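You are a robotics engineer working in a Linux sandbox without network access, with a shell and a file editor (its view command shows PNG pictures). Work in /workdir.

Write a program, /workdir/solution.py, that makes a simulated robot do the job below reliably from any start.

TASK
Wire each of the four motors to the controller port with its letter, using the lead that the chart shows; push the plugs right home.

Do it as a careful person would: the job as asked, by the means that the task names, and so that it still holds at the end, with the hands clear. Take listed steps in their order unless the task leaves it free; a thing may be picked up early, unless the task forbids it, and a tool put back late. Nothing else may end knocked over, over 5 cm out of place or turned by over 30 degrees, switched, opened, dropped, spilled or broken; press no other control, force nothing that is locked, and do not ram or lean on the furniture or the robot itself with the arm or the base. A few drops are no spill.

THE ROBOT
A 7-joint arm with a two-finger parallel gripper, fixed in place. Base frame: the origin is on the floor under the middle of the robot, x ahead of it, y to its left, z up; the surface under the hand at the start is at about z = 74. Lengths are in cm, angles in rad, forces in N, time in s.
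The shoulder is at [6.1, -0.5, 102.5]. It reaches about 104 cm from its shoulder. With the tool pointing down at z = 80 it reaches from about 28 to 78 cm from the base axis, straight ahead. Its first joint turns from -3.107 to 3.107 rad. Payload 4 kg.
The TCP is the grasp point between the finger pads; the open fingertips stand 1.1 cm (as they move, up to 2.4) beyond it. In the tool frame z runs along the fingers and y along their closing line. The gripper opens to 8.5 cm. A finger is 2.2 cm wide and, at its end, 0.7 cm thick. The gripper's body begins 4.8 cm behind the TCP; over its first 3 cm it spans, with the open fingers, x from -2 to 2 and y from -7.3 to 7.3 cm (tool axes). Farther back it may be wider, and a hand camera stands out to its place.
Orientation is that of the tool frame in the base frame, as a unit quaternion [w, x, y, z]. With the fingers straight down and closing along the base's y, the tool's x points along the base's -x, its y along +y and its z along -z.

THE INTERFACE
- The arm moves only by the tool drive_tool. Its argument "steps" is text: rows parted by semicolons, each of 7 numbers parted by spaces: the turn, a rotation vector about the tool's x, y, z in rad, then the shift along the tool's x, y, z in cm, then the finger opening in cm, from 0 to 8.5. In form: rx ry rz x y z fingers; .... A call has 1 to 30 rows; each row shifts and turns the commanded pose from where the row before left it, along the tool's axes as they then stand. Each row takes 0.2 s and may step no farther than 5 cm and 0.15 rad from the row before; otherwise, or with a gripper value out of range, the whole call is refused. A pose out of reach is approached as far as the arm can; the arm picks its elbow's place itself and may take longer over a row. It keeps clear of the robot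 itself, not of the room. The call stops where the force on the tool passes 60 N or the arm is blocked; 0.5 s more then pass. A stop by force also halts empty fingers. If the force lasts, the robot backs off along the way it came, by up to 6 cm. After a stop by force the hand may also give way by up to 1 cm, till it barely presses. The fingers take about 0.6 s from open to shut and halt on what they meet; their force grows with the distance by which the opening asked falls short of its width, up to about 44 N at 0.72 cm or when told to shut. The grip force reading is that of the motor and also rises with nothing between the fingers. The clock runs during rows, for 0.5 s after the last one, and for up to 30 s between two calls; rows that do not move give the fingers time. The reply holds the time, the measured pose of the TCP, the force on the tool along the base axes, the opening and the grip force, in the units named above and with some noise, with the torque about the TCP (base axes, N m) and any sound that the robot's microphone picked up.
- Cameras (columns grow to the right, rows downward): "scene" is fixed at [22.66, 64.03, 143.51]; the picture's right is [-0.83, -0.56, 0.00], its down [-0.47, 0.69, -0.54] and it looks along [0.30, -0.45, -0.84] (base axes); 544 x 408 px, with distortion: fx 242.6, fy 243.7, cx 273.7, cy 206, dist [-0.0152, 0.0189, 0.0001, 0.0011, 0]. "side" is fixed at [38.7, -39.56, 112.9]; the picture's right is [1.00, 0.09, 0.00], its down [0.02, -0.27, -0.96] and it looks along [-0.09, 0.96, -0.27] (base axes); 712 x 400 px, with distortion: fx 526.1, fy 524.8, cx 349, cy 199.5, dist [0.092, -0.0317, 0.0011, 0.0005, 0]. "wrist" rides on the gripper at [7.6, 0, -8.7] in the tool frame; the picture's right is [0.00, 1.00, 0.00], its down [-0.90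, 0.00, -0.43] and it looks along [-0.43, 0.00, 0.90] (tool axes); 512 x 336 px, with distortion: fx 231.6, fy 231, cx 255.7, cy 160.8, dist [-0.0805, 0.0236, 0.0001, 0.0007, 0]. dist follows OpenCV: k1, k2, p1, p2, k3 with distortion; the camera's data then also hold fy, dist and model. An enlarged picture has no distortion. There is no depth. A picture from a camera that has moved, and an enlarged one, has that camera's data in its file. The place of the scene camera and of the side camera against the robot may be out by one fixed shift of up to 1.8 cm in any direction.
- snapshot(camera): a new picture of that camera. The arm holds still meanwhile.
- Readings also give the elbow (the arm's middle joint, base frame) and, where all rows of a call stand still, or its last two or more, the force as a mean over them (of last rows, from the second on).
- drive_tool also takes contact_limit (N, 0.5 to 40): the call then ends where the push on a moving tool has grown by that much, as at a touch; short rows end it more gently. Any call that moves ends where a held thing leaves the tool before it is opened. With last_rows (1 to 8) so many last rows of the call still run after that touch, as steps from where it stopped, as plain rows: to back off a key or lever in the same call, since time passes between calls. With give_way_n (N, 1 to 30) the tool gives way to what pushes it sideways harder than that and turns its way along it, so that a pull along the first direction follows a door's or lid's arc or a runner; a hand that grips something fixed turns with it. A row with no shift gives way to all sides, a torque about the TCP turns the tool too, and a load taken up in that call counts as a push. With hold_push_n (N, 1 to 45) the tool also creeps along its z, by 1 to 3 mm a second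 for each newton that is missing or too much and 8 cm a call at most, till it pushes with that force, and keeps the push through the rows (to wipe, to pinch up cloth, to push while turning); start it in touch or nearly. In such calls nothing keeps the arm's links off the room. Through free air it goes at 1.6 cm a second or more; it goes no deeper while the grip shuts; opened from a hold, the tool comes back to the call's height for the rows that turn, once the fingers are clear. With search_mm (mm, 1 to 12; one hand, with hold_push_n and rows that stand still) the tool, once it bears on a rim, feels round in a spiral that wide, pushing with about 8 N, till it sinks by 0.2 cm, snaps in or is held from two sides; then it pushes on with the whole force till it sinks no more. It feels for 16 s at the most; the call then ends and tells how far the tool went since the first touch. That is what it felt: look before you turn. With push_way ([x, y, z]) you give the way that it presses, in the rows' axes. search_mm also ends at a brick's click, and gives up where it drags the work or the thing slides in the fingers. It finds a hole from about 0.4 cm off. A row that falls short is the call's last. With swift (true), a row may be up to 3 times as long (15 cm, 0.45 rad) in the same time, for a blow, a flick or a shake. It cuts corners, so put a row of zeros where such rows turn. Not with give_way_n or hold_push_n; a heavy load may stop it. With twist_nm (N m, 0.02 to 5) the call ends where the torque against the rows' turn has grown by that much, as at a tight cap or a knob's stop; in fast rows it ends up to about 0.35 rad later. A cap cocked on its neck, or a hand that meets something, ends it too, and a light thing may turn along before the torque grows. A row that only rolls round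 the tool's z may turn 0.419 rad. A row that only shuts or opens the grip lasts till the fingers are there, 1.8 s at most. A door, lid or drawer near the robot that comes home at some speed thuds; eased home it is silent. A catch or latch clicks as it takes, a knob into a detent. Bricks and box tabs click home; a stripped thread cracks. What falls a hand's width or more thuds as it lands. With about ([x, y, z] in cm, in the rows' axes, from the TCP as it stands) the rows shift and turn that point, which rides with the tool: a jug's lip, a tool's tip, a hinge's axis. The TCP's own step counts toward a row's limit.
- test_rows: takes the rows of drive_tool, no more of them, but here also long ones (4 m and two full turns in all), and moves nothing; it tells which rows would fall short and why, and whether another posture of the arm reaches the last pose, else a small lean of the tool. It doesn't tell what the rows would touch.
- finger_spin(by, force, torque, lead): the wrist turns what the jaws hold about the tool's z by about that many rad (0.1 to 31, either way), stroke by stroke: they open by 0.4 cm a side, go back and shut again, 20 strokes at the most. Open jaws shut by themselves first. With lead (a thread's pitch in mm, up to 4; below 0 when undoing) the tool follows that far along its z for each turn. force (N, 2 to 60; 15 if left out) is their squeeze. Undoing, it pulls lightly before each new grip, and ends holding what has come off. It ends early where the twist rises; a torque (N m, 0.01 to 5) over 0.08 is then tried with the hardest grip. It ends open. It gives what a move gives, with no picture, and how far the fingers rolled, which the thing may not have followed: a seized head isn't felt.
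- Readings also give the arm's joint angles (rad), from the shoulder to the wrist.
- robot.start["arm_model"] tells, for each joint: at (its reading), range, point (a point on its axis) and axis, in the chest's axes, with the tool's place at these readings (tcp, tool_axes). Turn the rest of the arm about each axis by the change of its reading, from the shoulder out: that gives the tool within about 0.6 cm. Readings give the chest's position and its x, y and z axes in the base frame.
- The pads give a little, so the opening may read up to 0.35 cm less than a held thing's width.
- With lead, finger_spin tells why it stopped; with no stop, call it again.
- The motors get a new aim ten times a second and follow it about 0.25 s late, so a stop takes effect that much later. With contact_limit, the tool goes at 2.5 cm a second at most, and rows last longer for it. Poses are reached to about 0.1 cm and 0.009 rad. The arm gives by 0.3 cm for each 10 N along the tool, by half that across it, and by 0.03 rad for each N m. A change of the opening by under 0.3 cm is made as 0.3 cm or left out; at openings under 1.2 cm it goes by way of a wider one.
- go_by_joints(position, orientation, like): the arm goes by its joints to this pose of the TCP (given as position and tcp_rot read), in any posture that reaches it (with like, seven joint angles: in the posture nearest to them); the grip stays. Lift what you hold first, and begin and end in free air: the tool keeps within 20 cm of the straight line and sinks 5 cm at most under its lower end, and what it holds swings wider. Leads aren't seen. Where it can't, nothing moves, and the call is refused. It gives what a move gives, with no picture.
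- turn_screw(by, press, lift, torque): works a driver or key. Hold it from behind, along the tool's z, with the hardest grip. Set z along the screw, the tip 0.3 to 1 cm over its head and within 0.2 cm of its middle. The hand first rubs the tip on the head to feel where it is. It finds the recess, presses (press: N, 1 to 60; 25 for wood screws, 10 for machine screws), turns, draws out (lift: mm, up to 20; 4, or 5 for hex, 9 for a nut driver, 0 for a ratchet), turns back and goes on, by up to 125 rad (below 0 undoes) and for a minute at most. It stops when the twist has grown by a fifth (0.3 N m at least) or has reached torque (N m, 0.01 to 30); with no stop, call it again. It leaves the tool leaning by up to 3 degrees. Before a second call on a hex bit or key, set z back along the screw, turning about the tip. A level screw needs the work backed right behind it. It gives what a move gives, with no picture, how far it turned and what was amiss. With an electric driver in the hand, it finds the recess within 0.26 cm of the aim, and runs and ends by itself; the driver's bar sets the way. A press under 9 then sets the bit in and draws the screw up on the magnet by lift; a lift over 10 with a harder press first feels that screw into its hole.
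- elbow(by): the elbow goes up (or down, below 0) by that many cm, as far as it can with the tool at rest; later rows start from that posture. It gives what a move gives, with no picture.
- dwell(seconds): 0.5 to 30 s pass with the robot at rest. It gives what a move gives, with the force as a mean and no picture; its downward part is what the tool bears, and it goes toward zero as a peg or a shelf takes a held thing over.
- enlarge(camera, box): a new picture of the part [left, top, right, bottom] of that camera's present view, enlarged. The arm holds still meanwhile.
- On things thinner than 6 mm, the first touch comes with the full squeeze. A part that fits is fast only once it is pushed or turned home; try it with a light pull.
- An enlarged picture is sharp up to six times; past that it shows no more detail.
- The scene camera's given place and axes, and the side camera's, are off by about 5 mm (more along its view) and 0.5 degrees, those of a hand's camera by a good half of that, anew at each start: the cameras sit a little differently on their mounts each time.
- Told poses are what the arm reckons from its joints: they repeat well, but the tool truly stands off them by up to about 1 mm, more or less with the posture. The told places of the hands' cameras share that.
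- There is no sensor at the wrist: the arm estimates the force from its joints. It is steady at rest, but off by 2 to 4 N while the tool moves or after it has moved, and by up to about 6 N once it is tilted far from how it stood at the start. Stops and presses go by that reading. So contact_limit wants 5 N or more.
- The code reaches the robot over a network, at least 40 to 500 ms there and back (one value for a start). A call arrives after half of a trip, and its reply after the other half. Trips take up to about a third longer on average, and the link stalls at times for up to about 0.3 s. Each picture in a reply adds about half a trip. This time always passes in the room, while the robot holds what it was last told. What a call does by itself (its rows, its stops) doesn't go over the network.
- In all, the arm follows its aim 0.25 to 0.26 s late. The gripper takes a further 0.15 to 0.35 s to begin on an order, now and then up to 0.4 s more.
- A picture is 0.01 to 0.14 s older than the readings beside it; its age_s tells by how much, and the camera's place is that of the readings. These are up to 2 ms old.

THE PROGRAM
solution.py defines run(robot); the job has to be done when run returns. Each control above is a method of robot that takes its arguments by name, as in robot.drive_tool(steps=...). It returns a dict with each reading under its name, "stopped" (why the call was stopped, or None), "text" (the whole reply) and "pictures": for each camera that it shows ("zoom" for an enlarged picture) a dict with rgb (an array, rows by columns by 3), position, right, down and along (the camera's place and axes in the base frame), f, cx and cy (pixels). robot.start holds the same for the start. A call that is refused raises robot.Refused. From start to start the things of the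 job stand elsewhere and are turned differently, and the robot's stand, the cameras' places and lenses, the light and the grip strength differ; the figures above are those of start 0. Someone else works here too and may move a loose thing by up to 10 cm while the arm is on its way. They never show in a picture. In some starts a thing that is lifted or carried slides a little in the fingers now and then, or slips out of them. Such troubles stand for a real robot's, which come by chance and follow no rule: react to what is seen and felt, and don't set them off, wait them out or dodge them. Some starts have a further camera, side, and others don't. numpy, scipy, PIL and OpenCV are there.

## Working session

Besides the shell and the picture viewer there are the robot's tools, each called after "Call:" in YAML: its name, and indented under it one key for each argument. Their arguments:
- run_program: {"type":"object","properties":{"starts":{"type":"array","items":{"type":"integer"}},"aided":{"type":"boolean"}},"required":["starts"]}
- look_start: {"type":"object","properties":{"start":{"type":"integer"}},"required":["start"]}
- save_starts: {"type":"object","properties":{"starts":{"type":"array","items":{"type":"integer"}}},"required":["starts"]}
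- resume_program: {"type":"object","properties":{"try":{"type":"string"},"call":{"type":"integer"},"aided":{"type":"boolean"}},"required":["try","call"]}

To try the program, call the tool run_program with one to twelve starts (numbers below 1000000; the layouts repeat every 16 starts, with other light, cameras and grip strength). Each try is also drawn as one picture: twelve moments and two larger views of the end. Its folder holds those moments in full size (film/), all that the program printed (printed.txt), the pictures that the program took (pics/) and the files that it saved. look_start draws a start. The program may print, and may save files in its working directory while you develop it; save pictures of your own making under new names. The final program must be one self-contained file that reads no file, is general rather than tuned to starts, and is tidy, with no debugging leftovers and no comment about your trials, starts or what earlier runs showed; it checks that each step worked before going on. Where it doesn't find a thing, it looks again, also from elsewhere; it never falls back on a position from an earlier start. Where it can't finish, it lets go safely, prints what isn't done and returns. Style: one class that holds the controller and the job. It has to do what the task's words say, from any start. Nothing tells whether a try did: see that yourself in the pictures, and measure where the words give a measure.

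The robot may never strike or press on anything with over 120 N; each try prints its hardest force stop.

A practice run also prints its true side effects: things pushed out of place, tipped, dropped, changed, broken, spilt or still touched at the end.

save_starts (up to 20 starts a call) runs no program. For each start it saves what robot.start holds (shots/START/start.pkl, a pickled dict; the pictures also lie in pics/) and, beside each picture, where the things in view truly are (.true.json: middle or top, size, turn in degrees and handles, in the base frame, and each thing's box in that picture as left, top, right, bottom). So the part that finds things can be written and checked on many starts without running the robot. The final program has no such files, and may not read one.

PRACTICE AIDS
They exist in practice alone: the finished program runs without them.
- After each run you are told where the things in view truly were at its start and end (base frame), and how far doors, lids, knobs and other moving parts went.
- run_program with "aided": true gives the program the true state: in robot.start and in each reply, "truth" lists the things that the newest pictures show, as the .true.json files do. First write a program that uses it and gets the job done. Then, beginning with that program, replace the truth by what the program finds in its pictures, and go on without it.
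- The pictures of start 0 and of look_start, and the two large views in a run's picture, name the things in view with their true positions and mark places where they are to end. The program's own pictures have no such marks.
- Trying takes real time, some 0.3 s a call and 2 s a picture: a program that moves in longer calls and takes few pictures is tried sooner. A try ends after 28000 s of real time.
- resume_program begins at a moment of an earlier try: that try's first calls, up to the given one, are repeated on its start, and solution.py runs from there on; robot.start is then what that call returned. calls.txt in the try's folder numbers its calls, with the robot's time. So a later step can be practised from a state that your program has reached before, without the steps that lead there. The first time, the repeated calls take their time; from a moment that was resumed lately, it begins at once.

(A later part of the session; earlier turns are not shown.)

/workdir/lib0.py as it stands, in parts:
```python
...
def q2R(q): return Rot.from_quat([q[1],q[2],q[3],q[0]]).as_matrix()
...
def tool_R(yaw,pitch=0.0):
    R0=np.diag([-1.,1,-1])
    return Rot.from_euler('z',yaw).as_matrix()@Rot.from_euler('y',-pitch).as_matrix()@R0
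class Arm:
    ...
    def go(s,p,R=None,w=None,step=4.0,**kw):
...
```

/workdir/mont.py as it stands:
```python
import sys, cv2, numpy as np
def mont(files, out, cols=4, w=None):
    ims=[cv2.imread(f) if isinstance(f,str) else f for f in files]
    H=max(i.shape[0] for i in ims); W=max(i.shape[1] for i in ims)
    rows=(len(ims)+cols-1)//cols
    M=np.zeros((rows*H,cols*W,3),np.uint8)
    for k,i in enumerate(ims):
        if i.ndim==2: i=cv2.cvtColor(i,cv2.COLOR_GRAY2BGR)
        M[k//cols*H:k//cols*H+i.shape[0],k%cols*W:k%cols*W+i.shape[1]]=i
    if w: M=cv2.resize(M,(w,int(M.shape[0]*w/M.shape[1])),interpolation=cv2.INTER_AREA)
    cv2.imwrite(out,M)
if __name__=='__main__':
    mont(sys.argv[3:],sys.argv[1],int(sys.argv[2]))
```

```bash
cd /workdir; ls runs/003_start6 runs/003_start6/pics; cat runs/003_start6/calls.txt | cut -c1-150; python3 mont.py v/a.png 3 $(ls runs/003_start6/pics/*.png | tail -n +4)
```

```text
runs/003_start6:
calls.txt
film
film.png
pics
printed.txt
solution.py

runs/003_start6/pics:
000_scene.json
000_scene.png
000_side.json
000_side.png
000_wrist.json
000_wrist.png
002_wrist.json
002_wrist.png
003_zoom.json
003_zoom.png
006_wrist.json
006_wrist.png
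007_zoom.json
007_zoom.png
009_wrist.json
009_wrist.png
010_zoom.json
010_zoom.png
013_wrist.json
013_wrist.png
014_zoom.json
014_zoom.png
015_zoom.json
015_zoom.png
016_zoom.json
016_zoom.png
1 1.3 s drive_tool
2 1.5 s snapshot
3 1.8 s enlarge
4 5.2 s drive_tool
5 5.4 s snapshot
6 5.8 s enlarge
7 8.1 s drive_tool
8 8.3 s snapshot
9 8.6 s enlarge
10 11.4 s drive_tool
11 11.7 s snapshot
12 12.0 s enlarge
13 12.3 s enlarge
14 12.6 s enlarge
```

View /workdir/v/a.png

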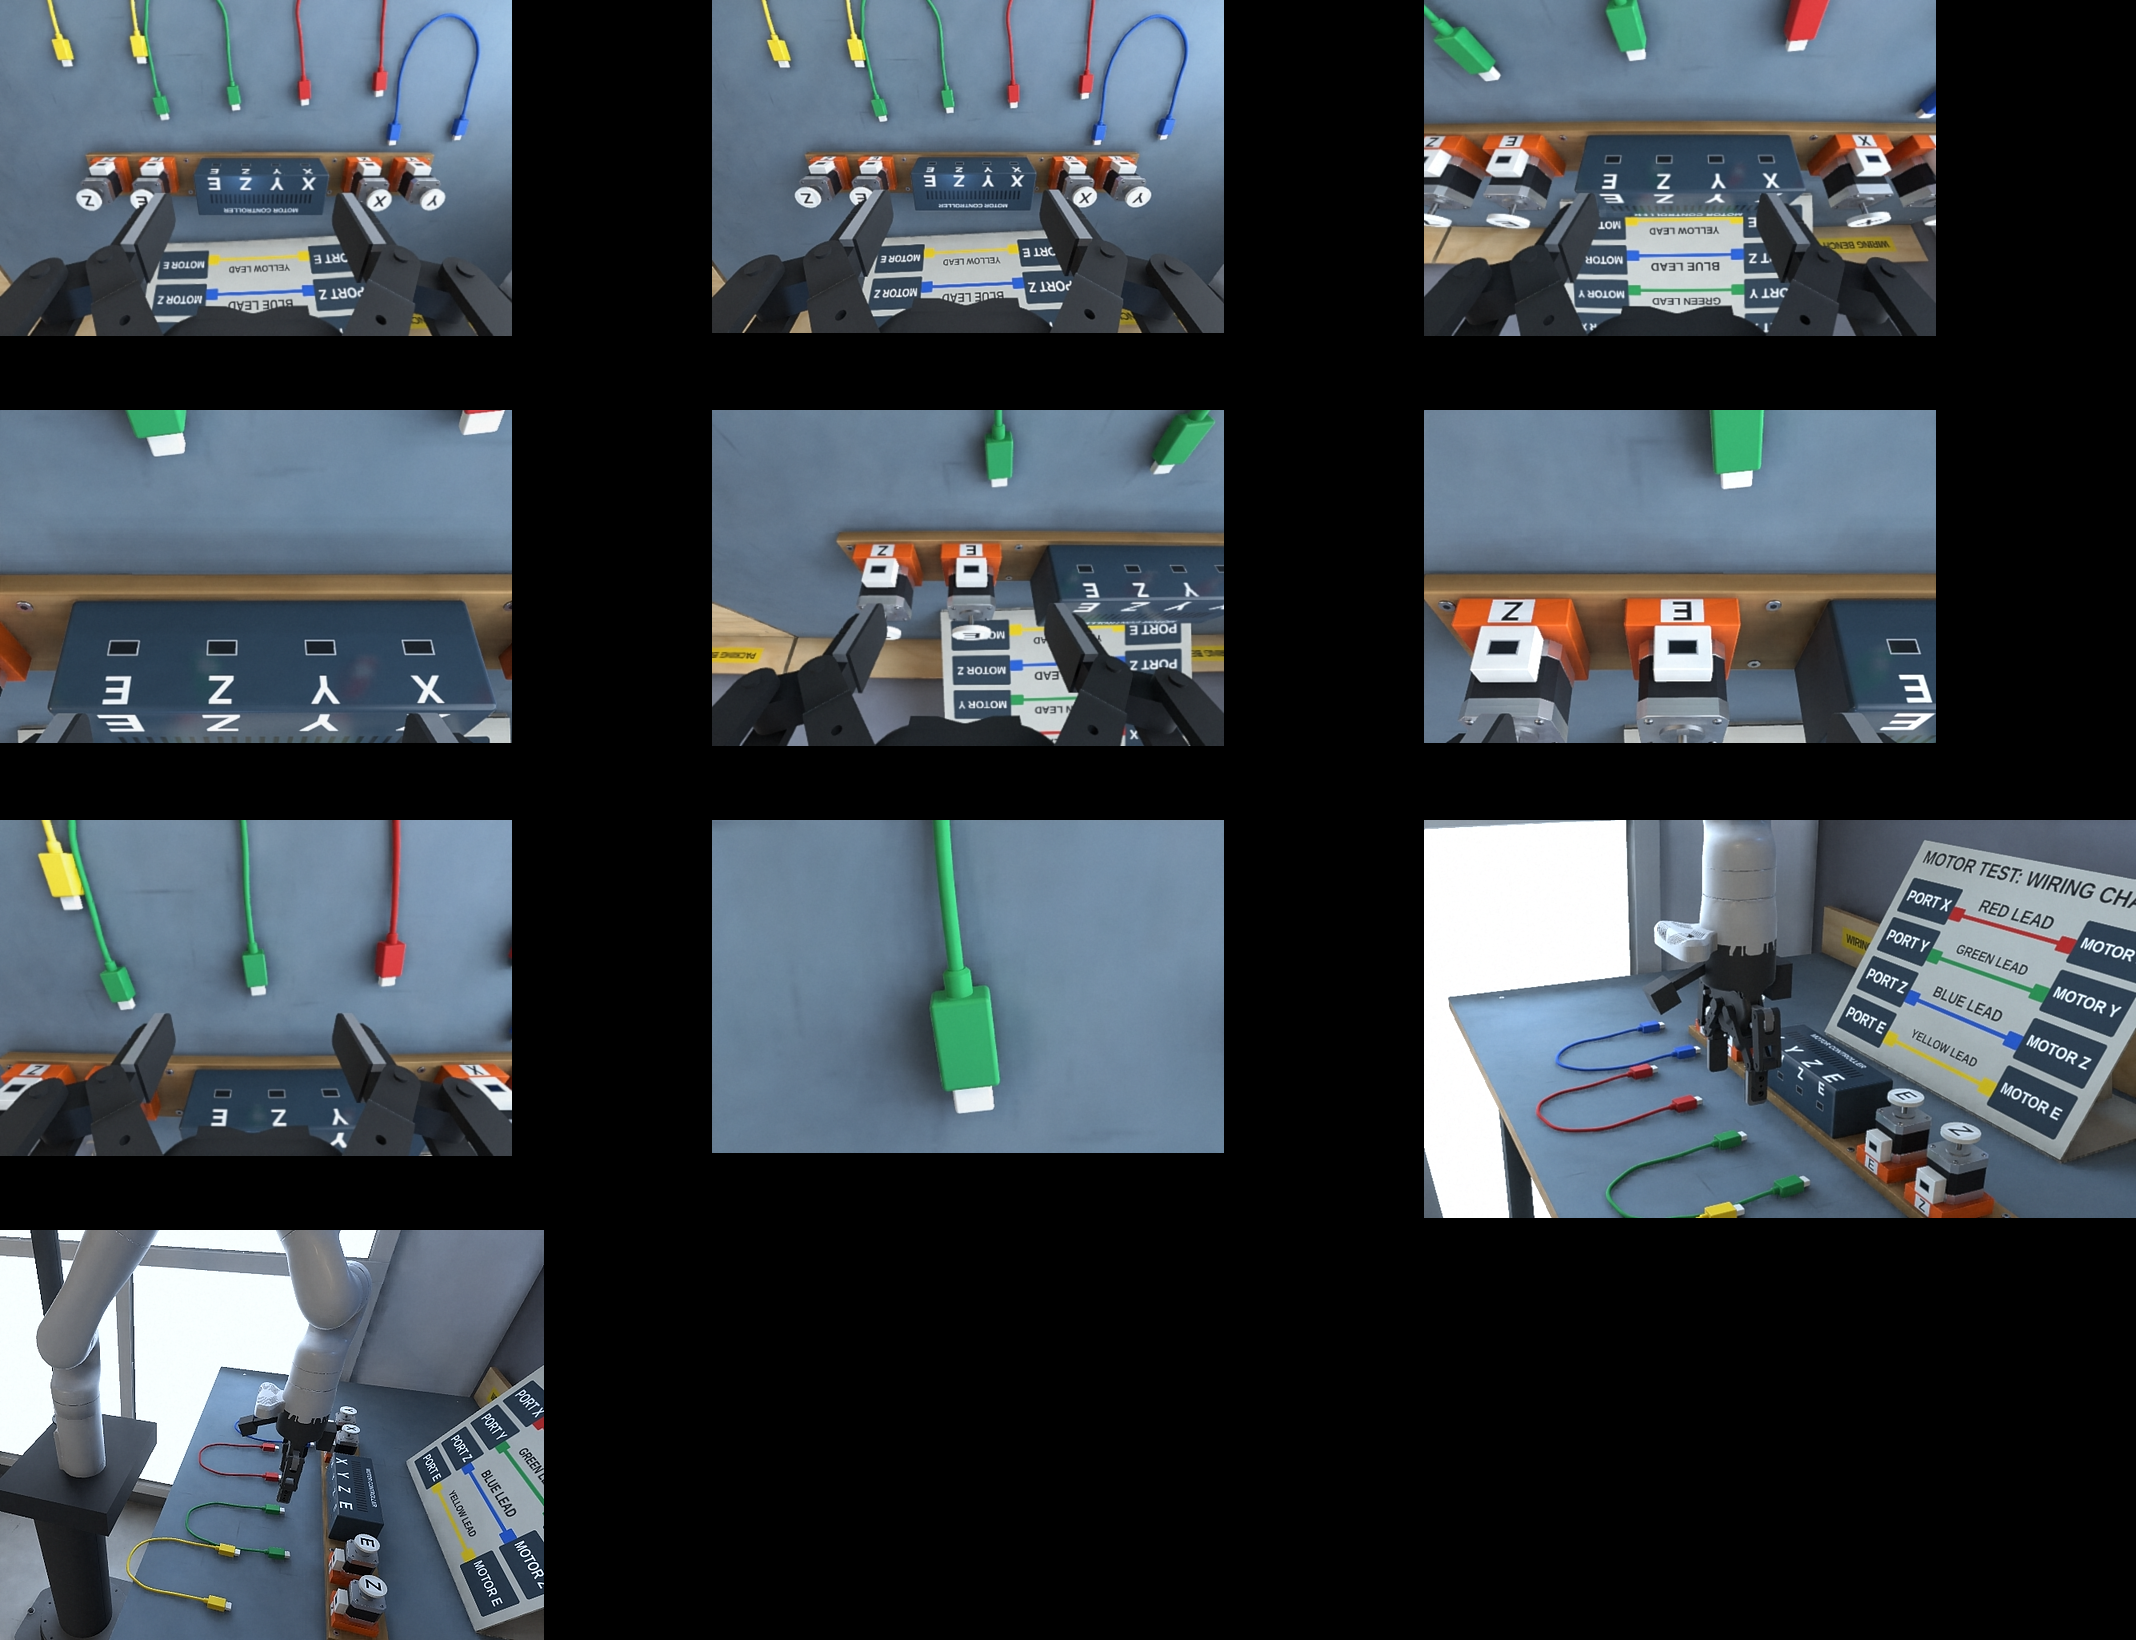

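View /workdir/runs/003_start6/film.png

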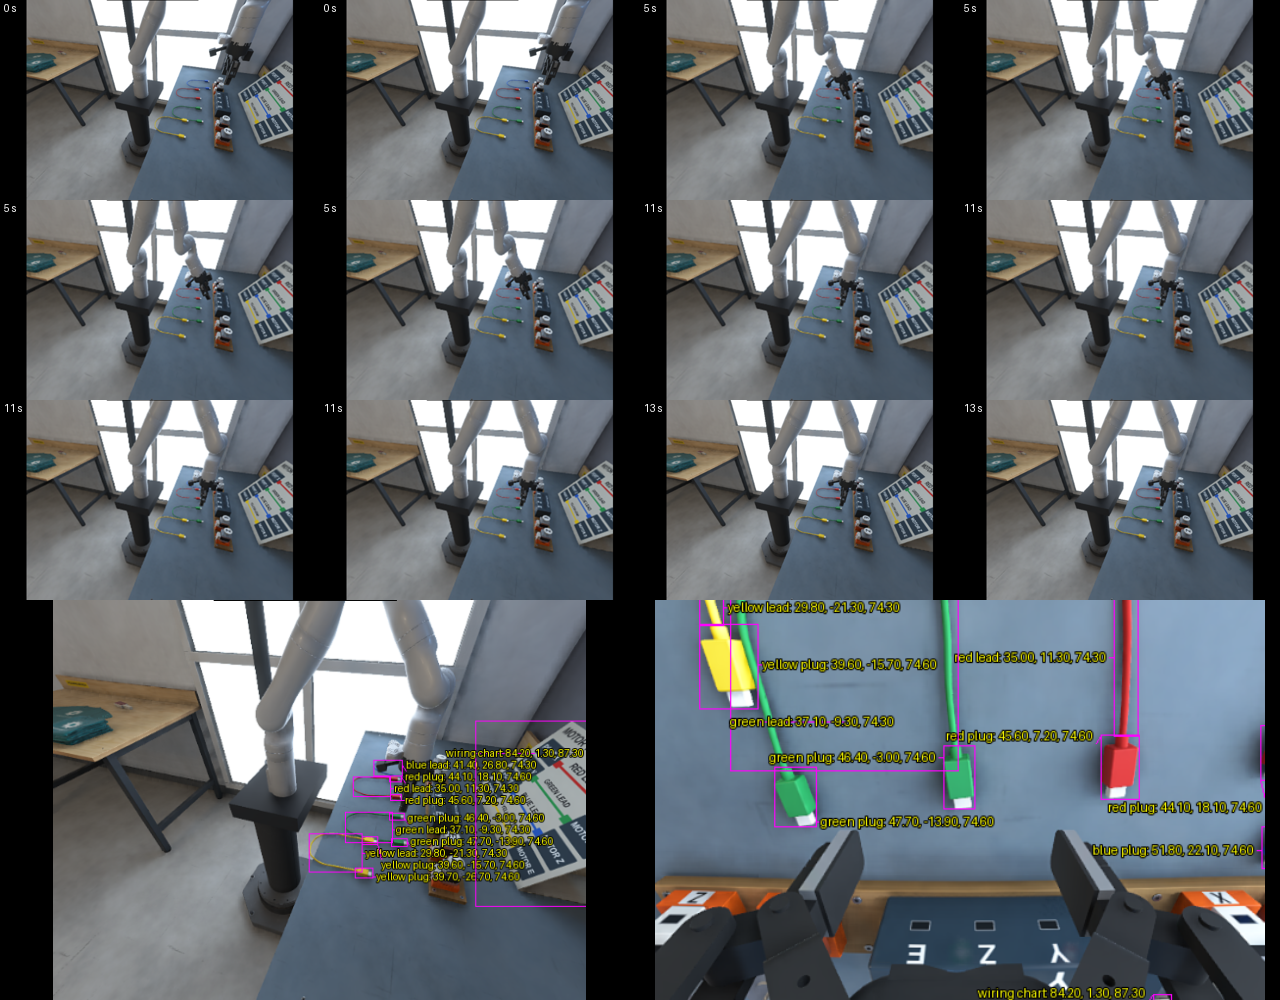

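```bash
cd /workdir; cat lib0.py > solution.py; cat >> solution.py <<'E'
def proj(pic,P):
    d=np.array(P)-pic['position']; z=d@pic['along']
    x,y=d@pic['right']/z,d@pic['down']/z
    k=pic.get('dist',[0,0,0,0,0]); r2=x*x+y*y; g=1+k[0]*r2+k[1]*r2*r2
    return np.array([pic['cx']+pic['f']*x*g,pic['cy']+pic.get('fy',pic['f'])*y*g])
def run(robot):
    a=Arm(robot); out=[]
    W=robot.start['pictures']['wrist']
    def zoom(P,hw):
        pic=dict(W); R=q2R(a.last['tcp_rot']); p=np.array(a.last['position'])
        R0=q2R(robot.start['tcp_rot']); p0=np.array(robot.start['position'])
        pic['position']=p+R@R0.T@(W['position']-p0)
        for k in ('right','down','along'): pic[k]=R@R0.T@W[k]
        u,v=proj(pic,P); hh=hw*0.65
        u=np.clip(u,hw,512-hw); v=np.clip(v,hh,336-hh)
        r=robot.enlarge(camera='wrist',box=[int(u-hw),int(v-hh),int(u+hw),int(v+hh)])
        out.append((r['pictures']['zoom'],a.last['position'],a.last['tcp_rot']))
    a.go([50,0,95],tool_R(0,0.3))
    for y in (-19,0,19):
        for p,yaw,pitch in (([53,y,83],0,0.6),([51,y+5,84],-0.4,0.5),([51,y-5,84],0.4,0.5),([54,y,88],0,0.1)):
            a.go(p,tool_R(yaw,pitch)); zoom([59.5,y,78],100)
    a.go([53,2,81],tool_R(0,0.6)); zoom([59.5,2,77.7],42)
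    a.go([53,-15,81],tool_R(0,0.6)); zoom([58.5,-15.5,78],42)
    a.go([47,-3,86],tool_R(0,0.0))
    a.go([47,-3,80],tool_R(0,-0.2)); zoom([46.4,-3,74.6],50)
    a.go([47,-3,84],tool_R(0,0))
    a.go([46.4,-3,80],tool_R(1.57,0.4)); zoom([46.4,-3,74.6],50)
    pickle.dump(out,open('geo.pkl','wb'))
E
```

```text
(no output)
```

Call:
run_program:
  starts: [6]

```text
start 6: the program ran to its end; ended at 46 s after 35 calls; force stops 0; side effects: none; picture: runs/004_start6/film.png
truly, at the start (base frame, cm): blue lead middle [41.4, 26.8, 74.3]; blue plug middle [50.9, 33.1, 74.6], turned -85.0 degrees; blue plug middle [51.8, 22.1, 74.6], turned -85.0 degrees; red lead middle [35.0, 11.3, 74.3]; red plug middle [44.1, 18.1, 74.6], turned -83.0 degrees; red plug middle [45.6, 7.2, 74.6], turned -83.0 degrees; green lead middle [37.1, -9.3, 74.3]; green plug middle [46.4, -3.0, 74.6], turned -83.0 degrees; green plug middle [47.7, -13.9, 74.6], turned -83.0 degrees; yellow lead middle [29.8, -21.3, 74.3]; yellow plug middle [39.6, -15.7, 74.6], turned -90.0 degrees; yellow plug middle [39.7, -26.7, 74.6], turned -90.0 degrees; wiring chart middle [84.2, 1.3, 87.3], turned -87.0 degrees
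truly, at the end (base frame, cm): blue lead middle [41.4, 26.8, 74.3]; blue plug middle [50.9, 33.1, 74.6], turned -85.0 degrees; blue plug middle [51.8, 22.1, 74.6], turned -85.0 degrees; red lead middle [35.0, 11.3, 74.3]; red plug middle [44.1, 18.1, 74.6], turned -83.0 degrees; red plug middle [45.6, 7.2, 74.6], turned -83.0 degrees; green lead middle [37.1, -9.3, 74.3]; green plug middle [46.4, -3.0, 74.6], turned -83.0 degrees; green plug middle [47.7, -13.9, 74.6], turned -83.0 degrees; yellow lead middle [29.8, -21.3, 74.3]; yellow plug middle [39.6, -15.7, 74.6], turned -90.0 degrees; yellow plug middle [39.7, -26.7, 74.6], turned -90.0 degrees; wiring chart middle [84.2, 1.3, 87.3], turned -87.0 degrees
go [50  0 95] -> [50.01, 0.0, 94.98] [0.151, 0.001, 0.989, -0.002] [-1.3, -2.3, -2.7] 8.52 None []
go [ 53 -19  83] -> [53.01, -19.02, 82.98] [0.295, -0.001, 0.956, 0.0] [-1.5, -3.0, -2.5] 8.52 None []
go [ 51 -14  84] -> [50.97, -13.95, 83.95] [0.243, 0.193, 0.949, -0.05] [0.6, -1.9, -1.8] 8.52 None []
go [ 51 -24  84] -> [50.92, -24.08, 83.99] [0.243, -0.194, 0.949, 0.049] [-0.9, -0.6, -2.4] 8.52 None []
go [ 54 -19  88] -> [53.93, -19.08, 88.03] [0.048, 0.002, 0.999, 0.0] [0.7, -1.2, -2.0] 8.52 None []
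go [53  0 83] -> [53.04, -0.03, 82.94] [0.296, -0.002, 0.955, 0.001] [0.6, -1.7, -1.5] 8.52 None []
go [51  5 84] -> [51.0, 5.02, 83.98] [0.241, 0.193, 0.95, -0.05] [-0.3, -1.4, -2.6] 8.52 None []
go [51 -5 84] -> [50.95, -5.05, 83.93] [0.243, -0.191, 0.95, 0.049] [0.7, 0.1, -2.5] 8.52 None []
go [54  0 88] -> [54.0, -0.04, 87.96] [0.049, -0.001, 0.999, -0.001] [-0.1, -2.0, -2.1] 8.52 None []
go [53 19 83] -> [53.05, 18.91, 82.99] [0.296, 0.001, 0.955, -0.001] [1.9, -3.7, -2.1] 8.52 None []
go [51 24 84] -> [51.03, 24.01, 83.97] [0.242, 0.194, 0.949, -0.048] [0.1, -1.8, -1.9] 8.52 None []
go [51 14 84] -> [51.01, 13.93, 83.94] [0.244, -0.191, 0.95, 0.051] [-0.2, -0.1, -3.0] 8.52 None []
go [54 19 88] -> [54.04, 18.96, 88.05] [0.051, 0.003, 0.999, 0.0] [1.8, -0.4, -0.3] 8.52 None []
go [53  2 81] -> [53.03, 1.95, 81.0] [0.297, 0.002, 0.955, 0.002] [0.3, -1.8, -3.1] 8.52 None []
go [ 53 -15  81] -> [53.01, -15.08, 80.95] [0.295, 0.001, 0.956, 0.002] [-0.4, -4.3, -3.6] 8.52 None []
go [47 -3 86] -> [47.0, -3.08, 85.96] [0.002, 0.002, 1.0, -0.001] [0.7, -0.4, -1.1] 8.52 None []
go [47 -3 80] -> [46.94, -2.99, 79.91] [-0.101, 0.001, 0.995, 0.0] [1.2, -0.4, -0.9] 8.52 None []
go [47 -3 84] -> [46.97, -3.05, 84.01] [0.002, 0.003, 1.0, 0.002] [-0.6, -0.7, -2.9] 8.52 None []
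go [46.4 -3.  80. ] -> [46.38, -3.0, 80.0] [0.142, -0.693, 0.693, 0.141] [-0.6, -2.6, -1.1] 8.52 None []
```

```bash
cd /workdir; ls runs/004_start6; python3 mont.py v/a.png 4 $(ls runs/004_start6/pics/*zoom.png)
```

```text
calls.txt
film
film.png
geo.pkl
pics
printed.txt
solution.py
```

View /workdir/v/a.png

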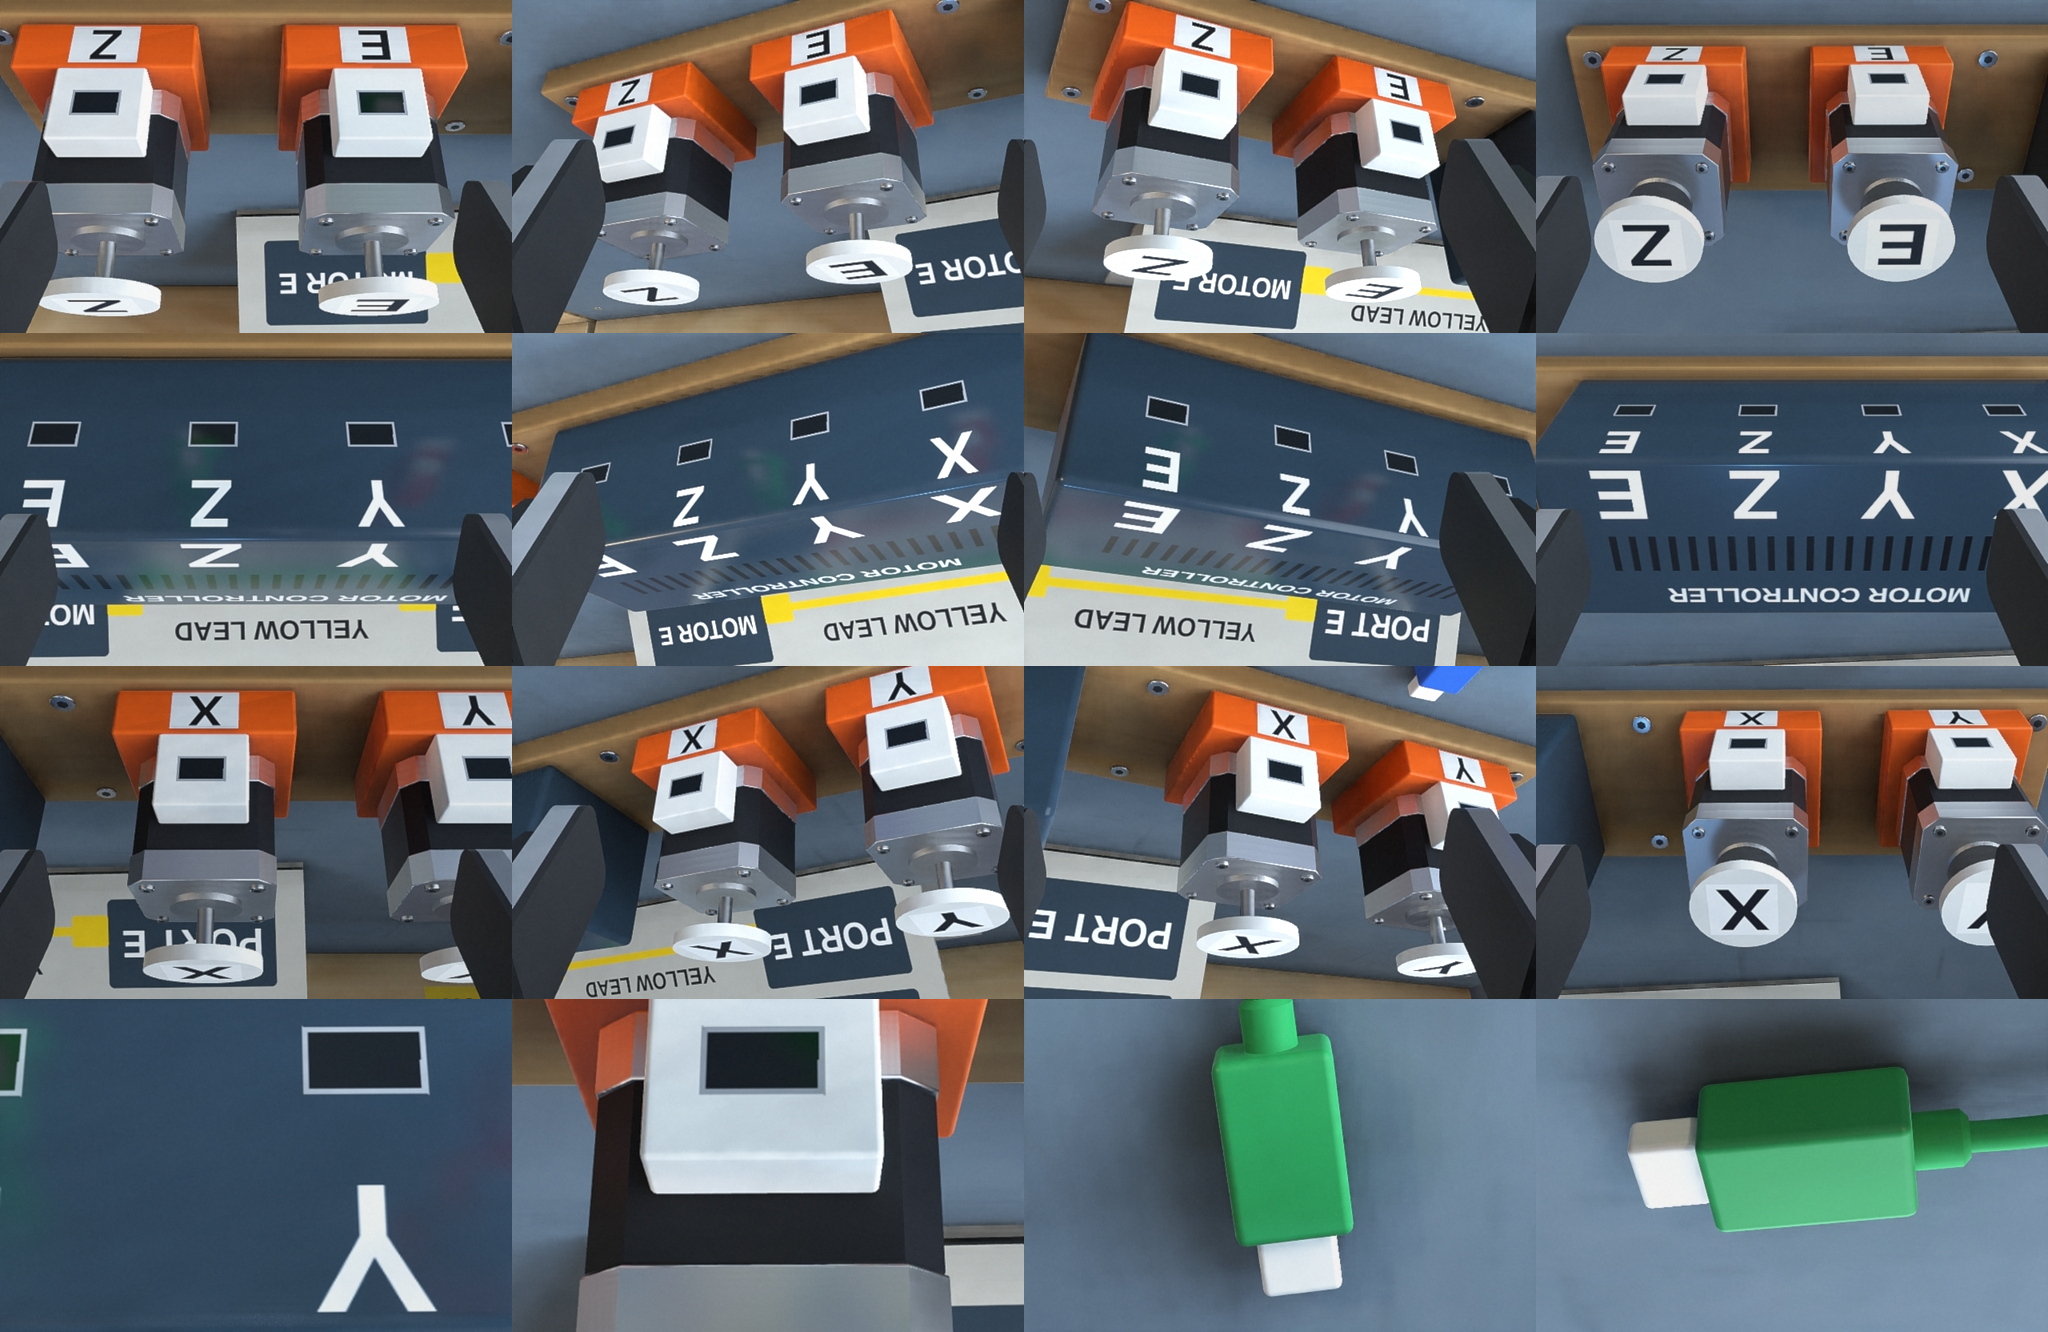

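```bash
cd /workdir; cat > geo.py <<'E'
import pickle, numpy as np, cv2
from scipy.optimize import least_squares
from scipy.spatial.transform import Rotation as Rot
from scipy.ndimage import map_coordinates
out=pickle.load(open('runs/004_start6/geo.pkl','rb'))
def quads(pic):
    g=cv2.GaussianBlur(pic['rgb'].astype(np.float32).mean(2),(0,0),0.7)
    res=[]
    for th in (45,55,65,80):
        cs,_=cv2.findContours((g<th).astype(np.uint8),cv2.RETR_LIST,cv2.CHAIN_APPROX_NONE)
        for c in cs:
            A=cv2.contourArea(c)
            if not 150<A<9000: continue
            q=cv2.approxPolyDP(c,0.04*cv2.arcLength(c,True),True)[:,0].astype(float)
            if len(q)!=4 or cv2.contourArea(q.astype(np.float32))<0.85*A: continue
            m=q.mean(0)
            if g[int(m[1]),int(m[0])]>th or any(np.linalg.norm(m-r.mean(0))<10 for r in res): continue
            if q.min()<4 or q[:,0].max()>507 or q[:,1].max()>328: continue
            lines=[]
            for i in range(4):
                a,b=q[i],q[(i+1)%4]; t=(b-a)/np.linalg.norm(b-a); n=np.array([t[1],-t[0]]); n*=np.sign(n@(a-m))
                S=np.arange(-3,3.01,0.1); pts=[]
                for f in np.linspace(.2,.8,12):
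                    P=a+f*(b-a)+S[:,None]*n; v=map_coordinates(g,[P[:,1],P[:,0]],order=3); d=np.gradient(v); pts.append(P[d.argmax()])
                l=cv2.fitLine(np.float32(pts),cv2.DIST_HUBER,0,.01,.01)[:,0]; lines.append(np.cross([l[2],l[3],1],[l[2]+l[0],l[3]+l[1],1]))
            Q=np.array([np.cross(lines[i-1],lines[i]) for i in range(4)]); res.append(Q[:,:2]/Q[:,2:])
    return res
def ray(pic,uv): return pic['along']+(uv[0]-pic['cx'])/pic['f']*pic['right']+(uv[1]-pic['cy'])/pic['f']*pic['down']
obs=[]
for i,(pic,p,q) in enumerate(out[:14]):
    for Q in quads(pic):
        P=np.array([pic['position']+ray(pic,uv)*(78-pic['position'][2])/ray(pic,uv)[2] for uv in Q]); c=P.mean(0)
        if not 57<c[0]<62 or np.ptp(P[:,1])>1.8 or np.ptp(P[:,1])<0.8: continue
        zz=np.array([ray(pic,uv)[2]/ray(pic,uv)[0] for uv in Q]); top=np.argsort(-zz)
        o=sorted(top[:2],key=lambda k:P[k,1])+sorted(top[2:],key=lambda k:P[k,1])
        obs.append((i,c,Q[o])); print(i,c.round(2))
ys=[]
for i,c,Q in obs:
    if not any(abs(c[1]-y)<1.5 for y in ys): ys.append(c[1])
ys=sorted(ys); print(ys); idx=[int(np.argmin([abs(c[1]-y) for y in ys])) for i,c,Q in obs]
def f(x):
    r=[]; w,h=x[6:8]
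    for (i,c,Q),k in zip(obs,idx):
        pic=out[i][0]; R=np.array([pic['right'],pic['down'],pic['along']]).T
        C=pic['position']+R@x[:3]; R=R@Rot.from_rotvec(x[3:6]).as_matrix()
        P=x[8+3*k:11+3*k]+np.array([[0,-w,h],[0,w,h],[0,-w,-h],[0,w,-h]])/2
        d=(P-C)@R; r.append(((d[:,:2]/d[:,2:]*pic['f']+[pic['cx'],pic['cy']]-Q)*d[:,2:]/pic['f']).ravel()*10)
    return np.concatenate(r+[x[:3]/0.3*0.1,x[3:6]/0.005*0.1])
x0=np.r_[np.zeros(6),1.1,.7,np.ravel([[59,y,78] for y in ys])]
s=least_squares(f,x0,loss='soft_l1',f_scale=0.2); print(s.x[:8].round(4)); print(s.x[8:].reshape(-1,3).round(3)); r=f(s.x)[:-6]; print('rms mm',r.std())
for (i,c,Q),k,rr in zip(obs,idx,r.reshape(-1,4,2)): print(i,k,rr.mean(0).round(2),np.abs(rr).max().round(2))
pickle.dump(s.x[:6],open('camfix6.pkl','wb'))
E
python3 geo.py
```

```text
11 [61.01 25.83 78.  ]
[np.float64(25.832972841176044)]
[-0.  0.  0.  0.  0.  0.  0.  0.]
[[45.5  19.14 95.83]]
rms mm 1.3499738446281858e-10
11 0 [-0.  0.] 0.0/workdir/geo.py:47: RuntimeWarning: invalid value encountered in divide
  d=(P-C)@R; r.append(((d[:,:2]/d[:,2:]*pic['f']+[pic['cx'],pic['cy']]-Q)*d[:,2:]/pic['f']).ravel()*10)
```

```bash
cd /workdir; sed -i 's/if not 57<c\[0\]<62 or/print("cand",i,c.round(2),np.ptp(P[:,1]))\n        if not 55<c[0]<62 or/' geo.py; python3 geo.py
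```

```text
cand 0 [ 55.34 -23.4   78.  ] 1.583076164374809
0 [ 55.34 -23.4   78.  ]
cand 0 [ 54.39 -18.78  78.  ] 0.9233725466052825
cand 0 [ 55.3 -15.6  78. ] 1.4463879734706566
0 [ 55.3 -15.6  78. ]
cand 0 [ 72.73 -11.24  78.  ] 3.6150275764483517
cand 1 [ 60.35 -22.57  78.  ] 2.9297050584515887
cand 1 [ 59.32 -16.51  78.  ] 4.086605166857087
cand 1 [ 55.37 -23.23  78.  ] 2.1697510147624754
cand 1 [ 55.34 -15.34  78.  ] 1.6065150721133037
1 [ 55.34 -15.34  78.  ]
cand 2 [ 55.45 -15.82  78.  ] 1.9962426243931226
cand 2 [ 55.92 -20.39  78.  ] 0.6211256240892702
cand 2 [ 55.45 -23.63  78.  ] 1.467625214571406
2 [ 55.45 -23.63  78.  ]
cand 2 [ 71.6  -23.63  78.  ] 3.0173189320368046
cand 3 [ 55.54 -23.55  78.  ] 1.415809238693516
3 [ 55.54 -23.55  78.  ]
cand 3 [ 55.53 -15.62  78.  ] 1.2955604682637585
3 [ 55.53 -15.62  78.  ]
cand 3 [ 57.78 -23.72  78.  ] 4.8415820433201375
cand 3 [ 57.71 -15.68  78.  ] 4.086734032146639
cand 4 [55.26  3.05 78.  ] 1.4057402030502457
4 [55.26  3.05 78.  ]
cand 4 [55.28 -5.5  78.  ] 1.6698472363192707
4 [55.28 -5.5  78.  ]
cand 4 [55.27 -1.21 78.  ] 1.3070590426860993
4 [55.27 -1.21 78.  ]
cand 4 [57.85  4.26 78.  ] 0.6291683006156434
cand 5 [55.32 -1.01 78.  ] 1.869680615956499
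cand 5 [55.3   3.33 78.  ] 1.5906386278285956
5 [55.3   3.33 78.  ]
cand 5 [55.29  7.63 78.  ] 1.3273566763922044
5 [55.29  7.63 78.  ]
cand 6 [55.44  2.84 78.  ] 1.8930487179209283
cand 6 [55.45 -1.44 78.  ] 1.6448792700397483
6 [55.45 -1.44 78.  ]
cand 6 [55.46 -5.74 78.  ] 1.3859063500672084
6 [55.46 -5.74 78.  ]
cand 6 [63.91  3.33 78.  ] 2.77953122808975
cand 7 [62.38  5.53 78.  ] 0.2998171864239625
cand 7 [62.38  3.92 78.  ] 0.31288848182676876
cand 7 [62.39  2.31 78.  ] 0.28308047440726014
cand 7 [62.39  1.5  78.  ] 0.30588568205328004
cand 7 [62.39  0.69 78.  ] 0.3144014177932547
cand 7 [62.39 -0.13 78.  ] 0.3126761493963718
cand 7 [62.39 -0.93 78.  ] 0.30152150050173
cand 7 [62.39 -1.74 78.  ] 0.3141408281840148
cand 7 [62.38 -2.55 78.  ] 0.3068937195093322
cand 7 [62.4  -3.36 78.  ] 0.2952161804510518
cand 7 [62.4  -4.17 78.  ] 0.309749081457114
cand 7 [62.41 -4.98 78.  ] 0.3117003009960486
cand 7 [62.41 -5.8  78.  ] 0.3110870365226317
cand 7 [62.41 -7.42 78.  ] 0.31555923548120557
cand 7 [55.52  3.12 78.  ] 1.2658843502332058
7 [55.52  3.12 78.  ]
cand 7 [55.52 -5.63 78.  ] 1.3894604900303316
7 [55.52 -5.63 78.  ]
cand 7 [62.38  7.15 78.  ] 0.3068983196257662
cand 7 [62.38  6.34 78.  ] 0.30702522479916894
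cand 7 [62.38  4.73 78.  ] 0.2837090581599453
cand 7 [62.38  3.11 78.  ] 0.3018647913029229
cand 7 [62.41 -6.61 78.  ] 0.3018274226165838
cand 7 [55.52  7.47 78.  ] 1.4138578949479061
7 [55.52  7.47 78.  ]
cand 7 [55.52 -1.25 78.  ] 1.2518427139996517
7 [55.52 -1.25 78.  ]
cand 8 [55.33 17.51 78.  ] 1.3417497187220633
8 [55.33 17.51 78.  ]
cand 8 [54.73 14.96 78.  ] 1.3328169663921852
cand 9 [55.36 17.65 78.  ] 1.9677083854956479
cand 9 [55.33 25.53 78.  ] 1.3955471454235635
9 [55.33 25.53 78.  ]
cand 10 [59.78 24.55 78.  ] 3.961543536210449
cand 10 [55.41 17.27 78.  ] 1.6561381641912796
10 [55.41 17.27 78.  ]
cand 10 [56.01 20.17 78.  ] 2.244906402376369
cand 11 [55.5  25.35 78.  ] 1.4430262541833159
11 [55.5  25.35 78.  ]
cand 11 [55.51 17.44 78.  ] 1.2902301001525416
11 [55.51 17.44 78.  ]
cand 11 [61.01 25.83 78.  ] 1.6374609396428532
11 [61.01 25.83 78.  ]
cand 12 [55.18  3.17 78.  ] 1.2798707874981532
12 [55.18  3.17 78.  ]
cand 13 [ 55.26 -15.49  78.  ] 1.2671329568854723
13 [ 55.26 -15.49  78.  ]
[np.float64(-23.402742935527915), np.float64(-15.602649941647083), np.float64(-5.500710514709247), np.float64(-1.2143648518439323), np.float64(3.05182149692371), np.float64(7.632250395856424), np.float64(17.510990630933172), np.float64(25.53492917794611)]
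[ 5.4300e-02  2.0280e-01  2.1370e-01 -8.0000e-04  8.1000e-03  3.1000e-03
  1.2054e+00  6.4800e-01]
[[ 55.816 -23.287  77.934]
 [ 55.85  -15.349  77.927]
 [ 55.81   -5.396  77.917]
 [ 55.817  -1.038  77.924]
 [ 55.829   3.333  77.919]
 [ 55.81    7.694  77.949]
 [ 55.797  17.667  77.94 ]
 [ 55.812  25.575  77.978]]
rms mm 6.009391014494784
0 0 [-0.14 -0.07] 0.37
0 1 [ 0.01 -0.03] 0.18
1 1 [-0.12 -0.02] 0.34
2 0 [-0.1   0.11] 0.37
3 0 [ 0.25 -0.04] 0.56
3 1 [0.39 0.11] 0.68
4 4 [ 0.32 -0.01] 0.53
4 2 [0.03 0.05] 0.28
4 3 [0.15 0.06] 0.33
5 4 [ 0.1  -0.04] 0.31
5 5 [0.18 0.06] 0.47
6 3 [ 0.04 -0.08] 0.27
6 2 [ 0.04 -0.08] 0.25
7 4 [-0.13 -0.02] 0.39
7 2 [-0.04  0.03] 0.2
7 5 [-0.15 -0.14] 0.37
7 3 [-0.12  0.01] 0.24
8 6 [-0.06 -0.18] 0.25
9 7 [-0.01  0.11] 0.28
10 6 [-0.03  0.19] 0.31
11 7 [0.03 0.16] 0.2
11 6 [0.03 0.  ] 0.33
11 7 [  3.12 -41.97] 45.42
12 4 [-0.33  0.06] 0.56
13 1 [-0.18 -0.03] 0.43
```

```bash
cd /workdir; cat >> lib0.py <<'E'
def proj(pic,P):
    d=np.array(P)-pic['position']; z=d@pic['along']
    x,y=d@pic['right']/z,d@pic['down']/z
    k=pic.get('dist',[0,0,0,0,0]); r2=x*x+y*y; g=1+k[0]*r2+k[1]*r2*r2
    return np.array([pic['cx']+pic['f']*x*g,pic['cy']+pic.get('fy',pic['f'])*y*g])
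def zoom(a,P,hw):
    robot=a.r; W=robot.start['pictures']['wrist']
    pic=dict(W); R=q2R(a.last['tcp_rot']); p=np.array(a.last['position'])
    R0=q2R(robot.start['tcp_rot']); p0=np.array(robot.start['position'])
    pic['position']=p+R@R0.T@(W['position']-p0)
    for k in ('right','down','along'): pic[k]=R@R0.T@W[k]
    u,v=proj(pic,P); hh=hw*0.65
    u=np.clip(u,hw,512-hw); v=np.clip(v,hh,336-hh)
    return robot.enlarge(camera='wrist',box=[int(u-hw),int(v-hh),int(u+hw),int(v+hh)])['pictures']['zoom']
def show(r): print('   ',r['text'].replace('\n',' | ').split('joint angles')[0], [l for l in r['text'].split('\n')[7:] if not l.startswith(('chest','elbow','joint','truth'))])
E
cat lib0.py > solution.py; cat >> solution.py <<'E'
def run(robot):
    a=Arm(robot)
    a.go([48,12.5,85],tool_R(0,0),w=1.6)
    a.go([48,12.5,77.2]); 
    show(a.go([48,12.5,75.5],step=0.1,contact_limit=6))
    a.go([48,12.5,77.2],w=3.2); a.go([48,12.5,77.2]); 
    show(a.go([48,12.5,75.5],step=0.1,contact_limit=6))
    a.go([48,12.5,82])
    pit=0.25
    yaw=np.radians(7); d=np.array([np.cos(yaw),np.sin(yaw),0]); R=tool_R(yaw,pit)
    c=np.array([45.6,7.2,74.6])-0.35*d
    g=c-R[:,2]*(2.35-0.2)
    a.go(g+[0,0,4],R); a.go(g,step=1)
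    robot.snapshot(camera='wrist')
    show(a.go(g,w=0)); show(a.go(g,w=0))
    robot.snapshot(camera='wrist')
    a.go(g+[0,0,4]); zoom(a,c+[1,0,4],60)
    off=R.T@(c-g)
    R=tool_R(0,pit)
    def at(x,y=7.69,z=77.93): return np.array([x-2.45,y,z])-R@off
    a.go(at(54.3),R); robot.snapshot(camera='wrist'); zoom(a,[55,7.7,78],60)
    a.go(at(55.6)); zoom(a,[55.5,7.7,78],45)
    robot.enlarge(camera='side',box=[350,130,470,200])
    for x in np.arange(55.7,57.2,0.1):
        show(a.go(at(x)))
        if a.last['force'][0]<-45 or a.last['force'][0]>45: break
    zoom(a,[55.5,7.7,78],45)
    robot.enlarge(camera='side',box=[350,130,470,200])
    show(a.go(a.p,w=3.0)); show(a.go(a.p,w=3.0))
    a.go(a.p+[-1,0,5]); zoom(a,[54.5,7.7,78],60)
    robot.enlarge(camera='side',box=[300,100,500,260])
    print(a.last['truth'])
E
```

```text
(no output)
```

Call:
run_program:
  starts: [6]
  aided: true

```text
start 6: the program ran to its end; ended at 43 s after 43 calls; force stops 0; side effects: none; picture: runs/005_start6/film.png
truly, at the start (base frame, cm): blue lead middle [41.4, 26.8, 74.3]; blue plug middle [50.9, 33.1, 74.6], turned -85.0 degrees; blue plug middle [51.8, 22.1, 74.6], turned -85.0 degrees; red lead middle [35.0, 11.3, 74.3]; red plug middle [44.1, 18.1, 74.6], turned -83.0 degrees; red plug middle [45.6, 7.2, 74.6], turned -83.0 degrees; green lead middle [37.1, -9.3, 74.3]; green plug middle [46.4, -3.0, 74.6], turned -83.0 degrees; green plug middle [47.7, -13.9, 74.6], turned -83.0 degrees; yellow lead middle [29.8, -21.3, 74.3]; yellow plug middle [39.6, -15.7, 74.6], turned -90.0 degrees; yellow plug middle [39.7, -26.7, 74.6], turned -90.0 degrees; wiring chart middle [84.2, 1.3, 87.3], turned -87.0 degrees
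truly, at the end (base frame, cm): blue lead middle [41.4, 26.8, 74.3]; blue plug middle [50.9, 33.1, 74.6], turned -85.0 degrees; blue plug middle [51.8, 22.1, 74.6], turned -85.0 degrees; red lead middle [40.5, 9.4, 75.4]; red plug middle [44.3, 18.2, 74.6], turned -71.0 degrees; red plug middle [54.2, 7.6, 78.0], turned -90.0 degrees; green lead middle [37.1, -9.3, 74.3]; green plug middle [46.4, -3.0, 74.6], turned -83.0 degrees; green plug middle [47.7, -13.9, 74.6], turned -83.0 degrees; yellow lead middle [29.8, -21.3, 74.3]; yellow plug middle [39.6, -15.7, 74.6], turned -90.0 degrees; yellow plug middle [39.7, -26.7, 74.6], turned -90.0 degrees; wiring chart middle [84.2, 1.3, 87.3], turned -87.0 degrees
12] | tcp_rot: [0.12, -0.002, 0.993, 0.0] | force: [-0.4, -1.7, -1.4] | mean force: [-0.51, -1.86, -1.51] | torque: [0.19, 0.0, -0.06] | width: 3.0 | gripper_force: 0.2 |  ['gripper_force: 0.2']
go [54.12  7.69 80.01] -> [53.37, 7.59, 80.12] [0.12, -0.002, 0.993, 0.0] [-0.3, -1.9, -1.4] 3.0 None []
    clock: 41.1 | position: [53.37, 7.59, 80.12] | tcp_rot: [0.12, -0.002, 0.993, 0.0] | force: [-0.3, -1.9, -1.4] | mean force: [-0.34, -1.84, -1.39] | torque: [0.22, -0.02, -0.06] | width: 3.0 | gripper_force: 0.0 |  ['gripper_force: 0.0']
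go [53.12  7.69 85.01] -> [53.05, 7.67, 85.08] [0.125, -0.002, 0.992, -0.002] [0.7, -1.5, -2.0] 3.0 None []
[{'name': 'blue lead', 'centre': [41.4, 26.8, 74.3], 'corners': [[36.8, 29.9, 74.2], [37.4, 22.7, 74.2], [49.8, 21.9, 74.6], [48.9, 32.9, 74.6]], 'top_z': 74.6}, {'name': 'blue plug', 'centre': [50.9, 33.1, 74.6], 'size': [1.6, 1.2, 4.2], 'yaw': -85.0, 'tilt': 90, 'foot_top_z': [74.0, 75.2]}, {'name': 'blue plug', 'centre': [51.8, 22.1, 74.6], 'size': [1.6, 1.2, 4.2], 'yaw': -85.0, 'tilt': 90, 'foot_top_z': [74.0, 75.2]}, {'name': 'red lead', 'centre': [40.5, 9.4, 75.4], 'corners': [[33.9, 10.3, 74.2], [40.0, 4.6, 75.3], [52.2, 7.6, 78.1], [42.4, 17.6, 74.6]], 'top_z': 78.1}, {'name': 'red plug', 'centre': [44.3, 18.2, 74.6], 'size': [1.6, 1.2, 4.2], 'yaw': -71.0, 'tilt': 90, 'foot_top_z': [74.0, 75.2]}, {'name': 'red plug', 'centre': [54.2, 7.6, 78.0], 'size': [1.6, 1.2, 4.2], 'yaw': -90.0, 'tilt': 89, 'foot_top_z': [77.4, 78.7]}, {'name': 'green lead', 'centre': [37.1, -9.3, 74.3], 'corners': [[32.1, -6.5, 74.2], [32.3, -12.8, 74.2], [45.8, -14.1, 74.6], [44.4, -3.2, 74.6]], 'top_z': 74.6}, {'name': 'green plug', 'centre': [46.4, -3.0, 74.6], 'size': [1.6, 1.2, 4.2], 'yaw': -83.0, 'tilt': 90, 'foot_top_z': [74.0, 75.2]}, {'name': 'green plug', 'centre': [47.7, -13.9, 74.6], 'size': [1.6, 1.2, 4.2], 'yaw': -83.0, 'tilt': 90, 'foot_top_z': [74.0, 75.2]}, {'name': 'yellow lead', 'centre': [29.8, -21.3, 74.3], 'corners': [[25.4, -17.7, 74.2], [25.1, -25.2, 74.2], [37.7, -26.7, 74.6], [37.6, -15.7, 74.6]], 'top_z': 74.6}, {'name': 'yellow plug', 'centre': [39.6, -15.7, 74.6], 'size': [1.6, 1.2, 4.2], 'yaw': -90.0, 'tilt': 90, 'foot_top_z': [74.0, 75.2]}, {'name': 'yellow plug', 'centre': [39.7, -26.7, 74.6], 'size': [1.6, 1.2, 4.2], 'yaw': -90.0, 'tilt': 90, 'foot_top_z':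 [74.0, 75.2]}, {'name': 'wiring chart', 'centre': [84.2, 1.3, 87.3], 'size': [42.0, 19.3, 26.5], 'yaw': -87.0, 'tilt': 0, 'foot_top_z': [74.0, 100.5]}]
```

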